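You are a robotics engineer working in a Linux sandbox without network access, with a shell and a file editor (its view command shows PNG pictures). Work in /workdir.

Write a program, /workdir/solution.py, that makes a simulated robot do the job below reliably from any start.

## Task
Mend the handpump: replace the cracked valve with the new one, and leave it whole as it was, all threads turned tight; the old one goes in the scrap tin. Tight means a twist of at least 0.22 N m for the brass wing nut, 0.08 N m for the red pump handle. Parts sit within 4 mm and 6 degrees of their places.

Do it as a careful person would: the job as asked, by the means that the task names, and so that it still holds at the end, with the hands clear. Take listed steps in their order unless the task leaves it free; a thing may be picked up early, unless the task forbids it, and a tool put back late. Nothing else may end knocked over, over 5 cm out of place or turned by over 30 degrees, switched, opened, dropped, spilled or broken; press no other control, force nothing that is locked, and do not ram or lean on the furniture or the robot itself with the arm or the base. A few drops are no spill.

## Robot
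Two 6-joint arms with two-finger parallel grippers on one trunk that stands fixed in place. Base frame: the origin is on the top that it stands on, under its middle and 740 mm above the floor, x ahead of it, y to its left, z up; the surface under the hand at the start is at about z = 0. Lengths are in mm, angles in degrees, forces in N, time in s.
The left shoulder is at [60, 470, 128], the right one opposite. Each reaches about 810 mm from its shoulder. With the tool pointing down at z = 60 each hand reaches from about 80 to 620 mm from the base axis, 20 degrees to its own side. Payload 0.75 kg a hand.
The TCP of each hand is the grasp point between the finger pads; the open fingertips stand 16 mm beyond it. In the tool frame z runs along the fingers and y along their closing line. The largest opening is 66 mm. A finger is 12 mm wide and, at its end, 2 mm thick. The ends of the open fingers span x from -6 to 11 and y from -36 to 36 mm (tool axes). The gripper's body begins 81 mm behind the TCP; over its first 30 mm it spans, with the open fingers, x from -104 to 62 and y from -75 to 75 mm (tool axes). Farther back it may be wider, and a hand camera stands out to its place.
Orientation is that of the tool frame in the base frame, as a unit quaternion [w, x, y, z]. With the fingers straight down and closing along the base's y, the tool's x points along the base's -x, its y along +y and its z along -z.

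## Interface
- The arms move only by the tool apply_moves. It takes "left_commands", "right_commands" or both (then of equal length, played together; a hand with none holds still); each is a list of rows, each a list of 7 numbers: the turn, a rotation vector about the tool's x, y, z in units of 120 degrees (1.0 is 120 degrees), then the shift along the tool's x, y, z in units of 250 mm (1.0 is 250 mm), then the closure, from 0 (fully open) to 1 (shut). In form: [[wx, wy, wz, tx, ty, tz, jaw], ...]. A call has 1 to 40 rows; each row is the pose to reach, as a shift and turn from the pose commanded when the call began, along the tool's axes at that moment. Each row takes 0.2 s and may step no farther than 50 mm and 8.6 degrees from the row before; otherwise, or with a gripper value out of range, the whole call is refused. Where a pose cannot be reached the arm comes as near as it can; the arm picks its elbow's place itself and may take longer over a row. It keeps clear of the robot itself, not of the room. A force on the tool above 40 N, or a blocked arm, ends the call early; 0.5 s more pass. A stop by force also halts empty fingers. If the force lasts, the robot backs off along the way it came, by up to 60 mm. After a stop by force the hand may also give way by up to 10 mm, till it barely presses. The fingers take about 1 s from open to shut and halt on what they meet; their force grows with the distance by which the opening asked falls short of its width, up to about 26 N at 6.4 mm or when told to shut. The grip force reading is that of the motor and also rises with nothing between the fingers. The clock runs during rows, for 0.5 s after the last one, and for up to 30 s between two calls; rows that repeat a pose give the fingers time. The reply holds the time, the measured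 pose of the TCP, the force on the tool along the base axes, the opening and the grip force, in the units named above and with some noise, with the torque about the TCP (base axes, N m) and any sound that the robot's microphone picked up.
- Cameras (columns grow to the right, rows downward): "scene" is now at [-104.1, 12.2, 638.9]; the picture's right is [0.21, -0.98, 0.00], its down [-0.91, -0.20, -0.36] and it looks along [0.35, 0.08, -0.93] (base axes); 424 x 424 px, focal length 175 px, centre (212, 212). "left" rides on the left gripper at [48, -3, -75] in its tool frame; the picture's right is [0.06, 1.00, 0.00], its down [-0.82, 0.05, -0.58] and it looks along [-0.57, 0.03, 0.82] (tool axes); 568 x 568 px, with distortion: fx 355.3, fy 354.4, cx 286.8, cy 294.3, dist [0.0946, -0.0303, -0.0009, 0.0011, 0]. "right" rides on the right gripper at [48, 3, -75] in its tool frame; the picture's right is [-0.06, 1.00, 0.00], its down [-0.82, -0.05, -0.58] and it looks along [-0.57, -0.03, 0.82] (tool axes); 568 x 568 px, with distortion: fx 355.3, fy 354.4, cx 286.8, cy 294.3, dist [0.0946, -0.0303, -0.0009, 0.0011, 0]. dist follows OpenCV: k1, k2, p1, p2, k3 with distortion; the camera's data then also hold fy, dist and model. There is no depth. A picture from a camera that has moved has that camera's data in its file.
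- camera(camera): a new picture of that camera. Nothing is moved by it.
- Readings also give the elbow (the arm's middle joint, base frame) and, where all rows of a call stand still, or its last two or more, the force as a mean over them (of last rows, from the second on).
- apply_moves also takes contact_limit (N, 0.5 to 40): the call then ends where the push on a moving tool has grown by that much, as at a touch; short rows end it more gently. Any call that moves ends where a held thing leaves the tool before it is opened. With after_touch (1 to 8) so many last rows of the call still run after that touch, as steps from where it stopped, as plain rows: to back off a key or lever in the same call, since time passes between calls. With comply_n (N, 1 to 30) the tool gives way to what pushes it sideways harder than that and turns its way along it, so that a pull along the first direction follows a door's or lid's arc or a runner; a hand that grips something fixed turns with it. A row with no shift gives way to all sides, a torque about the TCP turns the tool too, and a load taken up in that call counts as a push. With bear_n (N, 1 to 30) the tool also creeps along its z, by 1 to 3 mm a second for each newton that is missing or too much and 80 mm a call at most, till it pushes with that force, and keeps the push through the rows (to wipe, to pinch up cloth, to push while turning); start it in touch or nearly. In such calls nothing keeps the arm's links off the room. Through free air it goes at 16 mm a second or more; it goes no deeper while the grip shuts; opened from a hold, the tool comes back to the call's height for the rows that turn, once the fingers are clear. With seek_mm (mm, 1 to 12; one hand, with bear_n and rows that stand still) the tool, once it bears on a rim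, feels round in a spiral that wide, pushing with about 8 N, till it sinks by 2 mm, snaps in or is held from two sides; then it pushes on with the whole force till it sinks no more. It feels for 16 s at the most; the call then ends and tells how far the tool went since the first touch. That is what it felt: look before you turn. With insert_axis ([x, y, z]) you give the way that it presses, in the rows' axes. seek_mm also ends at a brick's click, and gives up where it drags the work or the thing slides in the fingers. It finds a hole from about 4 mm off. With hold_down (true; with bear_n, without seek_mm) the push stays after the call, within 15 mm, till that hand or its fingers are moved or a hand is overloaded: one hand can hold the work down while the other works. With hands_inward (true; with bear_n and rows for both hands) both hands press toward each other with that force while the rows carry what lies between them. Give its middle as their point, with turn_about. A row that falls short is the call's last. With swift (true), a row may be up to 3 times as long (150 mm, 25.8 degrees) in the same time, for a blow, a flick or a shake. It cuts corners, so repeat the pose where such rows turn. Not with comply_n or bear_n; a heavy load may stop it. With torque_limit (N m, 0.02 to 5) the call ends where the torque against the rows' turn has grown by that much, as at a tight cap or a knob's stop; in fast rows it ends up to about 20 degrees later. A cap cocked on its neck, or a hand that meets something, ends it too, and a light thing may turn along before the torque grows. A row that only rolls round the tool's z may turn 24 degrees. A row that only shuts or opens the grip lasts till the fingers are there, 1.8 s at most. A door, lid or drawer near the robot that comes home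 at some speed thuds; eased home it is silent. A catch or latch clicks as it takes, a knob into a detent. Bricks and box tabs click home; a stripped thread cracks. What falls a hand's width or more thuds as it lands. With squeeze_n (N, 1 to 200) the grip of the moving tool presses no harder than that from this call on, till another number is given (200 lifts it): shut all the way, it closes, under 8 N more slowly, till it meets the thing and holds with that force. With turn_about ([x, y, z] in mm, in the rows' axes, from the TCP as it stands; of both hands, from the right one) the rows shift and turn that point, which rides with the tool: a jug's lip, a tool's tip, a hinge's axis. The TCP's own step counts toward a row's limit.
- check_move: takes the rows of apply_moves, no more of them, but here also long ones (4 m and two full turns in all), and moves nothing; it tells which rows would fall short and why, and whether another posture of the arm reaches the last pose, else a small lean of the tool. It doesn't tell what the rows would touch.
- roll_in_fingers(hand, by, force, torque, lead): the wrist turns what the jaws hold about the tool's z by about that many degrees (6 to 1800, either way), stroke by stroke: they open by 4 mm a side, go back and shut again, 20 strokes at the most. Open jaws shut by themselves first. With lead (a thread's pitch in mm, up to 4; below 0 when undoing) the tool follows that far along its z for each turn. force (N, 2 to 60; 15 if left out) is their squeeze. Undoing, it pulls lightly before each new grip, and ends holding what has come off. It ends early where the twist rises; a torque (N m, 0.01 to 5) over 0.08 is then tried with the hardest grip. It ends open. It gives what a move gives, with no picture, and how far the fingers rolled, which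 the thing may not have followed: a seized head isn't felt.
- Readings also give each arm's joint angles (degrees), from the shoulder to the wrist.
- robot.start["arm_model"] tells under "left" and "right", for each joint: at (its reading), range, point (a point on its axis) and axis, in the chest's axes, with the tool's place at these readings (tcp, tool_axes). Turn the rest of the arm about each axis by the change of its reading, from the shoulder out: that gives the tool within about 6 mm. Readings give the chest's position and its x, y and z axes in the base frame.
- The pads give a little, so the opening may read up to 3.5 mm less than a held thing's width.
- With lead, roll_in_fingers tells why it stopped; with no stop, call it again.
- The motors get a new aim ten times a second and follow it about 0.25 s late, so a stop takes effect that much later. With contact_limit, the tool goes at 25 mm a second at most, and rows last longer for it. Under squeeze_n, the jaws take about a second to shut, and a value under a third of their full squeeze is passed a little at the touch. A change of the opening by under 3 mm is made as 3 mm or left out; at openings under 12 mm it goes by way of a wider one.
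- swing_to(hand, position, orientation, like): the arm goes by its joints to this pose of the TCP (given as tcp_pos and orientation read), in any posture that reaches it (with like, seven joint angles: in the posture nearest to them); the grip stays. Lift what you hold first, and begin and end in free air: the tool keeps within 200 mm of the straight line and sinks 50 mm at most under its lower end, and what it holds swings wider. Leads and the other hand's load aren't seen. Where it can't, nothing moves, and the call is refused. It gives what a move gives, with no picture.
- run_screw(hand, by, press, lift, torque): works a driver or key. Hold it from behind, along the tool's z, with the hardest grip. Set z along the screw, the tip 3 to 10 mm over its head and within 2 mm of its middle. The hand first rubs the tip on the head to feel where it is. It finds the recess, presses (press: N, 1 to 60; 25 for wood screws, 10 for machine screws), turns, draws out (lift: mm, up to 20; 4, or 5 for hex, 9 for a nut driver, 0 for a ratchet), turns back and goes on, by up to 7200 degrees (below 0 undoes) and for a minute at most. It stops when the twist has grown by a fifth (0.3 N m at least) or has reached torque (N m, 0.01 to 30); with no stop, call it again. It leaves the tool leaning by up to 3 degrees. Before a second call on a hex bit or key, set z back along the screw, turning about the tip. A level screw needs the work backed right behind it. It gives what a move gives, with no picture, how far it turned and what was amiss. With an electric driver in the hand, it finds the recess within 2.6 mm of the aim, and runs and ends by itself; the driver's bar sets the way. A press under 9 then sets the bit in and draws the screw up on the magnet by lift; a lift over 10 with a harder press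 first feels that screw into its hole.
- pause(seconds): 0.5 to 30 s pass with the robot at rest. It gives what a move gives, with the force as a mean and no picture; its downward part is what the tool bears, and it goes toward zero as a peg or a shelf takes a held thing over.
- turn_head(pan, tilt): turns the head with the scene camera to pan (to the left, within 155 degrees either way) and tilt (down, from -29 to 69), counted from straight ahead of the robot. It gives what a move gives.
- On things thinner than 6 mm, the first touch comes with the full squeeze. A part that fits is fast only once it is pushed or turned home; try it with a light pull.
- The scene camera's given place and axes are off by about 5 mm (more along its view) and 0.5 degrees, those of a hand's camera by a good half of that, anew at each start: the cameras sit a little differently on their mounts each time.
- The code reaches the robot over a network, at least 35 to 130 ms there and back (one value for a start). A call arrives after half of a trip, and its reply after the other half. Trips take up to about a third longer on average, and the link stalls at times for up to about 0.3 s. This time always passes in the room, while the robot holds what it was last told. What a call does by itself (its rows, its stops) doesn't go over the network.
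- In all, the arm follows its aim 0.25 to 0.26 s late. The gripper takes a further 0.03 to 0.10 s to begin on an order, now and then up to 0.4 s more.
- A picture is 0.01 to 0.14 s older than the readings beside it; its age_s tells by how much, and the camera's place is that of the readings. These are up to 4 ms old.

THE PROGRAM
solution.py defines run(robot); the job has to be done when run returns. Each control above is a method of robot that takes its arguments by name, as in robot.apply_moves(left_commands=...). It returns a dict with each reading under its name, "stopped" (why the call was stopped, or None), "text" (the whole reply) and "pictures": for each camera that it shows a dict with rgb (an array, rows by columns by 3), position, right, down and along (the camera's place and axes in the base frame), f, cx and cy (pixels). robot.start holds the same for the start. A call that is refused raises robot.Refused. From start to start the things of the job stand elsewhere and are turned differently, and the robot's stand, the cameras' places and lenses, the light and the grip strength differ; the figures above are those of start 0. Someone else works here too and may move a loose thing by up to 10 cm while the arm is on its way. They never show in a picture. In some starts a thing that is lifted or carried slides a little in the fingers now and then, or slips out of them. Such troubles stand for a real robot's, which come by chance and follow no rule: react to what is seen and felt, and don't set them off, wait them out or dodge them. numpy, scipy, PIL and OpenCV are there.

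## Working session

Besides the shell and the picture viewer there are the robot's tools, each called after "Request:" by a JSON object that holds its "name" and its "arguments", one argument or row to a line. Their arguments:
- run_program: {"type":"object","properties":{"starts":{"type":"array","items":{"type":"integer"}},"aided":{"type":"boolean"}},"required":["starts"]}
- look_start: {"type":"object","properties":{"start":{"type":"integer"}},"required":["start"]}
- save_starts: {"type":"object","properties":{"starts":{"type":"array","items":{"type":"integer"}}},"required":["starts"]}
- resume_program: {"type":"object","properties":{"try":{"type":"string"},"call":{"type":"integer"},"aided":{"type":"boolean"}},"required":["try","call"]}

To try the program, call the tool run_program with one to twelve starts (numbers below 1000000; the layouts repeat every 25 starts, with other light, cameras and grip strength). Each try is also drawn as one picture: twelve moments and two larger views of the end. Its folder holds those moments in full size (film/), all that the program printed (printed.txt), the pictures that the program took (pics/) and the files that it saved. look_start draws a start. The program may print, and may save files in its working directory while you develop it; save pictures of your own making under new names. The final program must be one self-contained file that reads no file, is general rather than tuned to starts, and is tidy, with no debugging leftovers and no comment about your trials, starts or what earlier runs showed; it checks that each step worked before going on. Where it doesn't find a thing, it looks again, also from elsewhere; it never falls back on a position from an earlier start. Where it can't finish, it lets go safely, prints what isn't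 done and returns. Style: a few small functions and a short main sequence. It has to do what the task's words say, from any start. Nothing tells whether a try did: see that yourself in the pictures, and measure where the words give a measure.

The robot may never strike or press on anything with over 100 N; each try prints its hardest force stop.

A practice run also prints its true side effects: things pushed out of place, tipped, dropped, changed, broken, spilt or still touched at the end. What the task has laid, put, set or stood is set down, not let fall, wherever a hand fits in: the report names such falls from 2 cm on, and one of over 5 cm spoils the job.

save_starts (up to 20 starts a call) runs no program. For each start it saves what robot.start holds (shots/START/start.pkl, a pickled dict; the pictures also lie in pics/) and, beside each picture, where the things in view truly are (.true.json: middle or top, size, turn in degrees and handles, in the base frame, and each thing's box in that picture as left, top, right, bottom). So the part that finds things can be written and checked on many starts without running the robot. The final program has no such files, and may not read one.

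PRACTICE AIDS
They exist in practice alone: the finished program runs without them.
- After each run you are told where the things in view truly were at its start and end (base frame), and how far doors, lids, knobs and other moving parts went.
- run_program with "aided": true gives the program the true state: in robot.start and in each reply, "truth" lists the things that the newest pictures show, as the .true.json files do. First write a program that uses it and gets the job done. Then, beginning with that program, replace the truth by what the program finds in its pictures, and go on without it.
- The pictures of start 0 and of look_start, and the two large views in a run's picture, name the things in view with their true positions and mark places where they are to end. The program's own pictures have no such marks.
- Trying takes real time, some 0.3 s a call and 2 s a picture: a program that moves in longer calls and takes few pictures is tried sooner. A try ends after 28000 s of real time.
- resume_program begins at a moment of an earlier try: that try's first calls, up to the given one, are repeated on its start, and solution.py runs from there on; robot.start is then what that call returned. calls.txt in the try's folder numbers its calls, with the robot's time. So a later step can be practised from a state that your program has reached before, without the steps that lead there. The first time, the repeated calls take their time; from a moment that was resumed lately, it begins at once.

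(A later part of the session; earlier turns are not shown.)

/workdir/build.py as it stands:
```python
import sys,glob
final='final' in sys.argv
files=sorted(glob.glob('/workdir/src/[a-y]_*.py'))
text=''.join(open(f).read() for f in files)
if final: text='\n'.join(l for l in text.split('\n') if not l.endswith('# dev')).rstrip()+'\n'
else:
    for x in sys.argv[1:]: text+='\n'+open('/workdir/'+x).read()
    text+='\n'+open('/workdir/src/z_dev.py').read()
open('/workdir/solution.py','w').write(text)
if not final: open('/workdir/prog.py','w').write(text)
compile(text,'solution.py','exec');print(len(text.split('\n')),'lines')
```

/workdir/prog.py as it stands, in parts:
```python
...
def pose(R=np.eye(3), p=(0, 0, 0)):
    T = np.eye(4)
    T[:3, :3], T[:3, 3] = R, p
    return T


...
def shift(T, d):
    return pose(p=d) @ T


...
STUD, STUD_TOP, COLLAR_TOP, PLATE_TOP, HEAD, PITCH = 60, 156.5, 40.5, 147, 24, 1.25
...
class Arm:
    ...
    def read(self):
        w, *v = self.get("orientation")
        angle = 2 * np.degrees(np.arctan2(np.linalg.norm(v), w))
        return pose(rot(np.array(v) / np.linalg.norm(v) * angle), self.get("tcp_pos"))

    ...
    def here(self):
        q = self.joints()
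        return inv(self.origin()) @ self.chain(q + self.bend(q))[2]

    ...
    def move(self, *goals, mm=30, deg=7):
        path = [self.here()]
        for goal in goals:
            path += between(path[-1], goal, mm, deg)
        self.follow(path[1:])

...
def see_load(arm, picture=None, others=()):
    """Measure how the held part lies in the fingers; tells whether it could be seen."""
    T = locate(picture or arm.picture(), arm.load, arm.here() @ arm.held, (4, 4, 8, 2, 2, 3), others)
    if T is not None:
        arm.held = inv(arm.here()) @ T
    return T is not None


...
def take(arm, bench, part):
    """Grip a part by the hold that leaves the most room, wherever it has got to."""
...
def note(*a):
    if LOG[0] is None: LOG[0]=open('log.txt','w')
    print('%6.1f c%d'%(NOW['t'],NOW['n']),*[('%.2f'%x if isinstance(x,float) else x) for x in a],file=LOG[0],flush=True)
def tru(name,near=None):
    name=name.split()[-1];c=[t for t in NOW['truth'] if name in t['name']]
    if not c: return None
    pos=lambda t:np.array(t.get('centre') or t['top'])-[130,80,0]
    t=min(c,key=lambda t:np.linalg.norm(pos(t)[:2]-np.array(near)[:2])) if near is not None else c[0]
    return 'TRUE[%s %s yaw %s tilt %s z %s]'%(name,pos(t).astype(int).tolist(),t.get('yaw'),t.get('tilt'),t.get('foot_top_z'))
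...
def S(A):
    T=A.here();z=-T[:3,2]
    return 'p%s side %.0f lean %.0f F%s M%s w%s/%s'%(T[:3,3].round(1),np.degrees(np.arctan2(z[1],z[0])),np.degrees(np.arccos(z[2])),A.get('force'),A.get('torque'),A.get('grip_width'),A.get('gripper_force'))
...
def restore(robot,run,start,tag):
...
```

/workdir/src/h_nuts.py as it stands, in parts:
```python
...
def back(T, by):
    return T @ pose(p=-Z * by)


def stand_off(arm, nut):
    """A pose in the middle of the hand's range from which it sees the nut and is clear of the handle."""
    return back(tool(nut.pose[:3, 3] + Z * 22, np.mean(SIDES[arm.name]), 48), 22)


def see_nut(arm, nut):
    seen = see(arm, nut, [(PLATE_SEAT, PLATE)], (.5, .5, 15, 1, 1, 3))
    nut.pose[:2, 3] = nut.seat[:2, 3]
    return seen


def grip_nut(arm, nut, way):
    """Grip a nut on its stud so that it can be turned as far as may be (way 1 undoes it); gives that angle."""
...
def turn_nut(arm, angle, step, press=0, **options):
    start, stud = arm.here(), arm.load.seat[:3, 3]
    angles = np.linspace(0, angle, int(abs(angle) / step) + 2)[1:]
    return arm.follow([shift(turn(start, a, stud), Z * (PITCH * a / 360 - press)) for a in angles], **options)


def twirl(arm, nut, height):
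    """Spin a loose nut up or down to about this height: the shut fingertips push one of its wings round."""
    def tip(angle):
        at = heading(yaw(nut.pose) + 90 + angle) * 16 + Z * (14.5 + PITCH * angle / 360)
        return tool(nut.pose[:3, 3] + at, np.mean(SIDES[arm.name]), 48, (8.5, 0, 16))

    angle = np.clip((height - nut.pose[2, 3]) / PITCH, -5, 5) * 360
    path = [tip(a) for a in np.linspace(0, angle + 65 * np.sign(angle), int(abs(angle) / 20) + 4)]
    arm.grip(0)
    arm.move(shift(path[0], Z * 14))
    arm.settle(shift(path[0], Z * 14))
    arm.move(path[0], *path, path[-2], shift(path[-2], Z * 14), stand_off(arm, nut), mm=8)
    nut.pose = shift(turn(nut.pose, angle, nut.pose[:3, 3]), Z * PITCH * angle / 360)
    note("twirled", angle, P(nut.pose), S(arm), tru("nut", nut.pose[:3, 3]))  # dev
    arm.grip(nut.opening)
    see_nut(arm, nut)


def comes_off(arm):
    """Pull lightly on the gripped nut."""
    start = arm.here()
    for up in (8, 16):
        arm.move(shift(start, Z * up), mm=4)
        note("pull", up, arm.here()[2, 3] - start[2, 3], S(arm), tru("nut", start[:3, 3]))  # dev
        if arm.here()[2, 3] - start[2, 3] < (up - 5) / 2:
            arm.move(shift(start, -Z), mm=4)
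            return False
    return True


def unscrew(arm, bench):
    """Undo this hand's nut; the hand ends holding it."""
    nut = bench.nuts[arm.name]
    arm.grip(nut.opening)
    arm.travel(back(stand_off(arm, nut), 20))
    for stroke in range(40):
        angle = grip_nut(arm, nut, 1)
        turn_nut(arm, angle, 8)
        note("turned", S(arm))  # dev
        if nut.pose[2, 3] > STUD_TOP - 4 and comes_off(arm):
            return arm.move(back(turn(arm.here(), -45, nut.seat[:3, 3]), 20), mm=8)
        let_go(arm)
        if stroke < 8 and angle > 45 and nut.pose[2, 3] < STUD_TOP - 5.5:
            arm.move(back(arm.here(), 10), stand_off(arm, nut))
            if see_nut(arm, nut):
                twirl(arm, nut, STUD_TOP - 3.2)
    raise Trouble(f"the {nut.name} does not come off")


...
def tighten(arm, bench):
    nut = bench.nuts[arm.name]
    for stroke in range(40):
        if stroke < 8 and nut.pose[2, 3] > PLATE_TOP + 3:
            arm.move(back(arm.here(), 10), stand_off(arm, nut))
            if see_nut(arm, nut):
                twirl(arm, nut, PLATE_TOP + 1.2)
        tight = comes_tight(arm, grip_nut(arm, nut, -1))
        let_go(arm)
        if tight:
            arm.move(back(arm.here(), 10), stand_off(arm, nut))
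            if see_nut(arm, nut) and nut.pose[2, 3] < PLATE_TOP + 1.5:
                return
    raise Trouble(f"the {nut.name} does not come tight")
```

View /workdir/runs/025_start13/film.png

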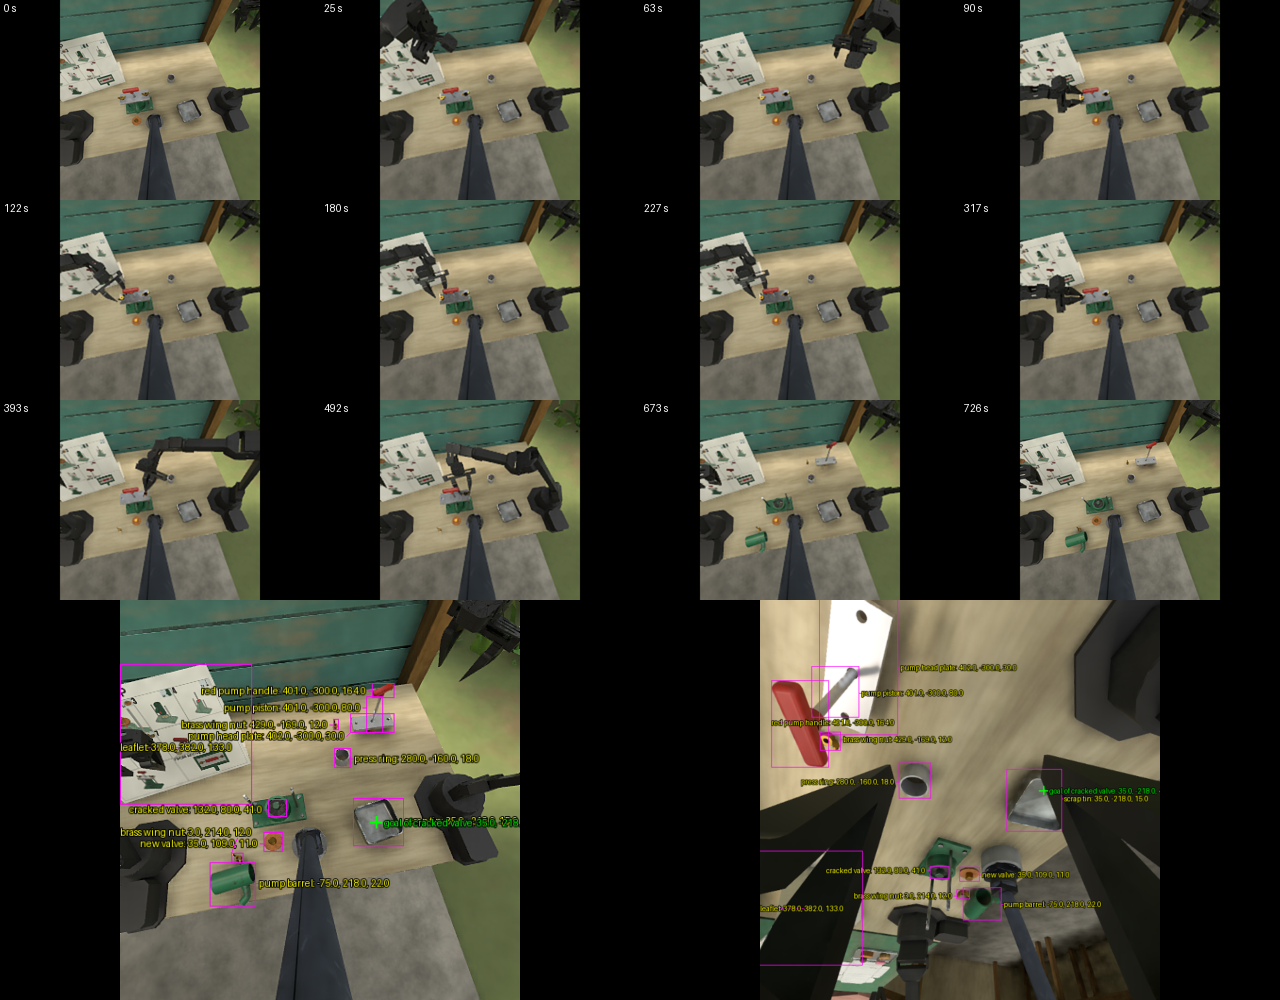

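```bash
cd /workdir && ./lg 25 0 "." 200 2 3 | grep -v PIC | sed -n 3,22p; echo; ./lg 25 10 "." 200 2 3 | grep -v PIC | sed -n 3,19p; for s in 5 10 21 0; do ./lg 25 $s "PIC" 200 6 | head -1; done
```

```text
314.8 c209 grip right nut 16.80 [-0.06 0.03 0.34 0.9 1.04 -0.51] p[0.7 -65.5 167.2] side -80 lean 48 F[-0.5, -10.0, 2.4] M[-0.16, -0.02, 0.05] w16.8/26.1
317.8 c210 turned p[3.7 -59.1 167.5] side 8 lean 48 F[-2.9, -3.8, -0.5] M[0.11, 0.04, -0.08] w15.7/25.7
321.3 c213 see right nut 0.77 [0.02 -0.02 -15.08 -0.51 -1.33 -0.24] ([-1.2 -58.6 146.4] yaw 163.0 t0.0) T[nut [0, -60, 159] yaw -18.0 t0 z [147.0, 170.0]]
323.2 c214 STOP  1 (right hand): the held thing left the tool p[9.8 -69.3 185.1] side -36 lean 48 F[0.9, 1.3, -0.7] M[0.02, -0.04, -0.02] w0.0/19.6 
345.2 c219 STOP  12 (right hand): the force on the tool passed its limit at 43 N  p[6.1 -53.6 184.8] side -42 lean 50 F[-0.9, 2.9, -2.2] M[0.02, 0.02, -0.06] w0.0/21.7 
345.2 c219 twirled 1800.00 ([0. -60. 152.7] yaw 163.0 t0.0) p[6.1 -53.6 184.8] side -42 lean 50 F[-0.9, 2.9, -2.2] M[0.02, 0.02, -0.06] w0.0/21.7 T[nut [0, -60, 161] yaw 75.0 t0 z [150.0, 173.0]]
346.9 c220 STOP  1 (right hand): the force on the tool passed its limit at 50 N  p[-5.4 -68. 184.8] side -37 lean 48 F[-1.0, 4.4, -3.3] M[0.0, 0.07, 0.13] w37.8/2.9 
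346.9 c221 see right nut 0.82 [0.05 -0.09 94.33 -0.31 -0.47 -3.18] ([0.4 -59.6 149.5] yaw -102.7 t0.1) T[nut [0, -60, 161] yaw 77.0 t0 z [150.0, 173.0]]
348.8 c223 see right nut 0.76 [0.08 -0. 15.72 0.52 -0.17 0.15] ([0.3 -59.5 149.6] yaw 93.1 t0.1) T[nut [0, -60, 161] yaw 93.0 t0 z [150.0, 173.0]]
351.6 c225 see right nut 0.77 [0.04 0.05 109.08 -0.03 -0.45 -0.42] ([0.5 -60. 149.2] yaw -157.9 t0.1) T[nut [0, -60, 161] yaw 21.0 t0 z [150.0, 173.0]]
353.1 c227 see right nut 0.84 [-0.02 -0. 15.89 0.24 -0.15 0.06] ([0.3 -60.1 149.3] yaw 38.0 t0.0) T[nut [0, -60, 161] yaw 36.0 t0 z [150.0, 173.0]]
354.6 c229 see right nut 0.81 [0.03 -0.01 18.16 0.1 0.14 0.12] ([-0. -59.8 149.4] yaw 56.2 t0.0) T[nut [0, -60, 161] yaw 56.0 t0 z [150.0, 173.0]]
356.0 c231 see right nut 0.77 [-0.02 0.05 17.22 0.04 -0.17 -0.22] ([0.2 -60.1 149.2] yaw 73.4 t0.1) T[nut [0, -60, 161] yaw 73.0 t0 z [150.0, 173.0]]
357.6 c233 see right nut 0.82 [0.1 0.05 -6.32 0.76 0.4 0.87] ([-0.2 -59.2 150.1] yaw 67.1 t0.1) T[nut [0, -60, 161] yaw 66.0 t0 z [150.0, 173.0]]
357.6 c233 TROUBLE the right nut could not be gripped p[9.4 -63.7 177. ] side -16 lean 48 F[-1.8, -3.0, -0.5] w51.8/0.0
364.9 c239 see right nut 0.77 [0.1 0.1 -1.4 0.37 0.01 -0.62] ([0.1 -59.7 149.4] yaw 65.7 t0.1) T[nut [0, -60, 161] yaw 66.0 t0 z [150.0, 173.0]]
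369.1 c243 grip right nut 38.80 [-0.1 -0.02 -0.02 -1.1 -1.16 -0.62] p[3.2 -61.1 173.7] side -22 lean 48 F[-1.4, -4.8, 0.9] M[-0.02, 0.02, -0.02] w38.8/25.8
370.6 c244 turned p[3.4 -58.9 174.1] side 7 lean 48 F[-2.5, -6.5, 0.7] M[0.18, 0.02, -0.08] w38.8/26.4
374.6 c247 see right nut 0.69 [-0.05 0. 1.41 -0.05 0.69 -0.15] ([-0.6 -59.5 149.7] yaw 96.9 t0.1) T[nut [0, -60, 161] yaw 96.0 t0 z [150.0, 173.0]]
380.1 c252 grip right nut 16.80 [0.05 -0. -0.13 -1.5 -0.01 -0.47] p[0.3 -64.1 172.3] side -80 lean 48 F[-0.4, -2.5, 0.6] M[0.1, 0.06, 0.0] w16.8/26.5

311.9 c205 grip right nut 16.80 [0.04 0.16 -0.17 -0. 0.02 0.37] p[1.8 -64.9 168.3] side -80 lean 48 F[-0.3, -7.6, 2.5] M[-0.08, 0.07, 0.0] w16.6/33.1
314.9 c206 turned p[4.4 -59.6 168.9] side 7 lean 48 F[-1.5, -7.3, 0.3] M[0.14, 0.01, -0.06] w15.8/32.7
318.4 c209 see right nut 0.85 [0.02 -0.06 -15.64 -0.29 -0.52 -1.32] ([-0.6 -59.7 146.5] yaw 162.8 t0.1) T[nut [0, -60, 159] yaw -18.0 t0 z [147.0, 170.0]]
344.1 c215 twirled 1800.00 ([0. -60. 152.8] yaw 162.8 t0.0) p[13.9 -68.7 184.7] side -37 lean 48 F[-0.9, -2.1, 0.2] M[-0.03, 0.02, 0.05] w0.0/18.5 T[nut [0, -60, 162] yaw 169.0 t0 z [150.0, 173.0]]
346.2 c217 see right nut 0.81 [-0.08 0.07 88.98 -0.4 0.23 -2.87] ([0.3 -60.3 149.9] yaw -108.3 t0.1) T[nut [0, -60, 162] yaw -107.0 t0 z [150.0, 173.0]]
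348.0 c219 see right nut 0.85 [-0.08 0.03 13.01 0.37 0.13 0.34] ([0. -60.4 150.3] yaw -95.2 t0.1) T[nut [0, -60, 162] yaw -93.0 t0 z [150.0, 173.0]]
349.4 c221 see right nut 0.78 [-0.1 0.19 10.85 0.5 0.12 0.02] ([0.1 -60.5 150.3] yaw -84.4 t0.2) T[nut [0, -60, 162] yaw -83.0 t0 z [150.0, 174.0]]
352.4 c223 see right nut 0.81 [-0.05 0.03 114.01 0.24 0.85 -0.18] ([0.9 -60.2 150.1] yaw 29.6 t0.0) T[nut [0, -60, 162] yaw -150.0 t0 z [150.0, 173.0]]
354.1 c225 see right nut 0.78 [0.08 0.04 18.21 -0.41 0.27 -0.18] ([0.5 -60. 149.9] yaw -132.2 t0.1) T[nut [0, -60, 162] yaw -131.0 t0 z [150.0, 173.0]]
355.9 c227 see right nut 0.80 [-0.02 -0.01 18.52 0.02 0.14 0.03] ([0.1 -60.1 149.9] yaw -113.7 t0.0) T[nut [0, -60, 162] yaw -112.0 t0 z [150.0, 173.0]]
357.5 c229 see right nut 0.78 [-0.06 0.12 15.4 0.15 0.22 0.08] ([0.1 -60.2 150. ] yaw -98.3 t0.1) T[nut [0, -60, 162] yaw -97.0 t0 z [150.0, 173.0]]
357.5 c229 TROUBLE the right nut could not be gripped p[-1.3 -74.2 185.5] side -20 lean 48 F[-6.9, -28.7, 9.0] w47.8/0.0
360.1 c231 STOP  5 (right hand): the force on the tool passed its limit at 44 N  p[-3.3 -74.1 188.5] side -15 lean 45 F[1.8, 1.6, 3.1] w51.6/0.1 
361.6 c232 STOP  5 (right hand): the force on the tool passed its limit at 40 N  p[-4. -73.1 189.4] side -16 lean 45 F[-0.3, -0.2, -2.9] w52.0/0.7 
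364.6 c235 see right nut 0.77 [-0.09 0.14 11.35 0.45 -0.01 0.29] ([-0.1 -60.4 150.3] yaw -86.9 t0.2) T[nut [0, -60, 162] yaw -86.0 t0 z [150.0, 174.0]]
367.6 c237 see right nut 0.79 [0.01 -0.02 118.59 0.35 1.13 -0.11] ([1.1 -60.3 150.2] yaw 31.7 t0.0) T[nut [0, -60, 162] yaw -148.0 t0 z [150.0, 173.0]]
369.4 c239 see right nut 0.76 [-0.02 -0.08 15.94 -0.47 0.35 -0.36] ([0.6 -60.1 149.8] yaw -132.4 t0.1) T[nut [0, -60, 162] yaw -130.0 t0 z [150.0, 173.0]]
631.1 c436 PIC 75 left
633.0 c439 PIC 85 left
668.1 c488 PIC 83 left
655.1 c454 PIC 83 left
```

```bash
cd /workdir && ./lg 25 10 "PIC" 200 2 3 | sed -n 1,10p | tr '\n' ' '; n=$(./lg 25 10 "c209 PIC" | cut -d' ' -f4); python3 dv.py 0.55 4 25 10:$n-$((n+7))
```

```text
305.5 c199 PIC 45 right 318.4 c209 PIC 46 right 346.2 c217 PIC 47 right 348.0 c219 PIC 48 right 349.4 c221 PIC 49 right 352.4 c223 PIC 50 right 354.1 c225 PIC 51 right 355.9 c227 PIC 52 right 357.5 c229 PIC 53 right 364.6 c235 PIC 54 right 
```

View /workdir/v/a.png

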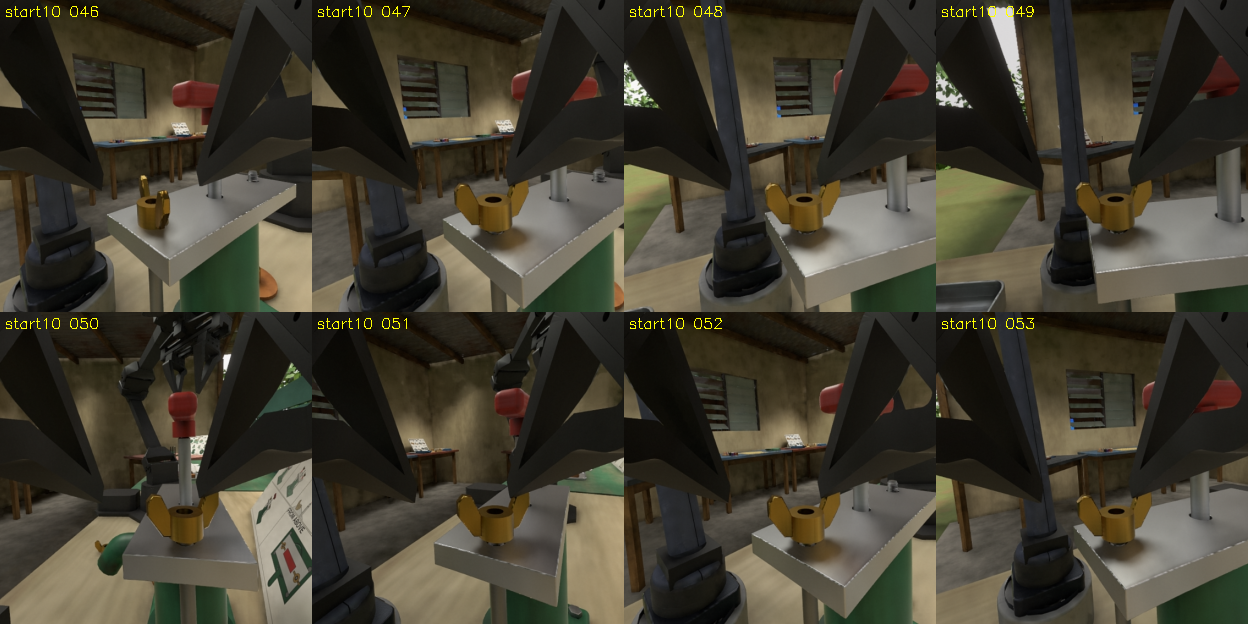

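```bash
cd /workdir && python3 - <<'E'
def sub(f,a,b):
    s=open(f).read();assert s.count(a)==1,(f,a,s.count(a));open(f,'w').write(s.replace(a,b))
s=open('src/h_nuts.py').read();i=s.index('def twirl(');j=s.index('def comes_off(');open('src/h_nuts.py','w').write(s[:i]+s[j:])
sub('src/h_nuts.py','''        if stroke < 8 and angle > 45 and nut.pose[2, 3] < STUD_TOP - 5.5:
            arm.move(back(arm.here(), 10), stand_off(arm, nut))
            if see_nut(arm, nut):
                twirl(arm, nut, STUD_TOP - 3.2)
''','')
sub('src/h_nuts.py','''        if stroke < 8 and nut.pose[2, 3] > PLATE_TOP + 3:
            arm.move(back(arm.here(), 10), stand_off(arm, nut))
            if see_nut(arm, nut):
                twirl(arm, nut, PLATE_TOP + 1.2)
''','')
sub('src/h_nuts.py','''    for stroke in range(40):
        angle = grip_nut(arm, nut, 1)
        turn_nut(arm, angle, 8)
''','''    for _ in range(50):
        turn_nut(arm, grip_nut(arm, nut, 1), 8)
''')
sub('src/h_nuts.py','for stroke in range(40):','for _ in range(50):')
E
cat > x6.py <<'E'
def run(robot):
    left,right,bench=restore(robot,25,13,'5');NOW['t']=robot.start['t']
    take(left,bench,bench.barrel);see_load(left);start=left.here()
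    for up in range(9,200,9):
        left.move(shift(start,Z*up));note('lift',up,S(left),tru('barrel'))
E
python3 build.py x6.py; python3 dv.py 0.8 3 25 5:75 10:85 21:83
```

```text
1163 lines
```

View /workdir/v/a.png

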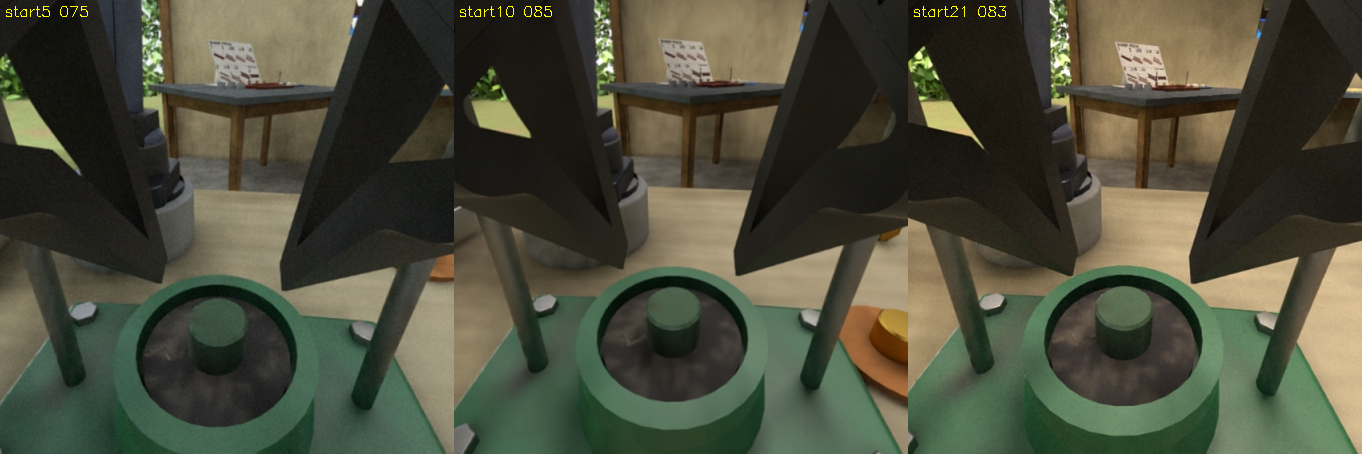

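Request:
{"name": "resume_program", "arguments": {
  "try": "025_start13",
  "call": 461,
  "aided": true
}}

```text
start 13: the program ran to its end; ended at 650 s after 14 calls; force stops 0; side effects: cis barrel is still touched; picture: runs/026_start13/film.png
truly, at the start (base frame, mm): new valve middle [35.0, 109.0, 11.0], turned 136.0 degrees; pump barrel middle [105.0, 80.0, 85.0], turned -90.0 degrees; pump piston middle [130.0, 80.0, 130.0], turned -90.0 degrees; pump head plate middle [130.0, 80.0, 141.0], turned -90.0 degrees; brass wing nut middle [130.0, 140.0, 158.0], turned -90.0 degrees; brass wing nut middle [130.0, 20.0, 158.0], turned -90.0 degrees; red pump handle middle [130.0, 80.0, 215.0], turned -90.0 degrees; cis scrap top [35.0, -218.0, 4.0], turned -80.0 degrees; leaflet middle [378.0, 382.0, 133.0], turned -79.0 degrees; press ring middle [280.0, -160.0, 18.0], turned -98.0 degrees
truly, at the end (base frame, mm): new valve middle [35.0, 109.0, 11.0], turned 136.0 degrees; pump barrel middle [81.0, 43.0, 52.0], turned -37.0 degrees; pump piston middle [401.0, -300.0, 80.0], turned -69.0 degrees; pump head plate middle [402.0, -300.0, 30.0], turned -91.0 degrees; brass wing nut middle [-3.0, 211.0, 12.0], turned -141.0 degrees; brass wing nut middle [429.0, -169.0, 12.0], turned 179.0 degrees; red pump handle middle [401.0, -300.0, 164.0], turned -69.0 degrees; cracked valve middle [131.0, 82.0, 41.0], turned -92.0 degrees; cis scrap top [35.0, -218.0, 4.0], turned -80.0 degrees; press ring middle [280.0, -160.0, 18.0], turned -98.0 degrees; scrap tin middle [35.0, -218.0, 15.0], turned -80.0 degrees; leaflet middle [378.0, 382.0, 133.0], turned -79.0 degrees
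<run_path>.Slipped: the barrel slipped from the left hand
t 649.7
```

```bash
cd /workdir; wc -l src/*; ls runs | tail -20
```

```text
  107 src/a_geometry.py
   79 src/b_shapes.py
  136 src/c_pictures.py
  215 src/d_arm.py
   57 src/e_parts.py
  112 src/f_looking.py
  145 src/g_handling.py
  114 src/h_nuts.py
  125 src/i_job.py
   65 src/z_dev.py
 1155 total
020_start0
020_start3
021_start0
022_start0
022_start3
023_start0
023_start10
023_start3
023_start5
024_start0
024_start10
024_start3
024_start5
025_start0
025_start10
025_start13
025_start21
025_start5
025_start9
026_start13
```

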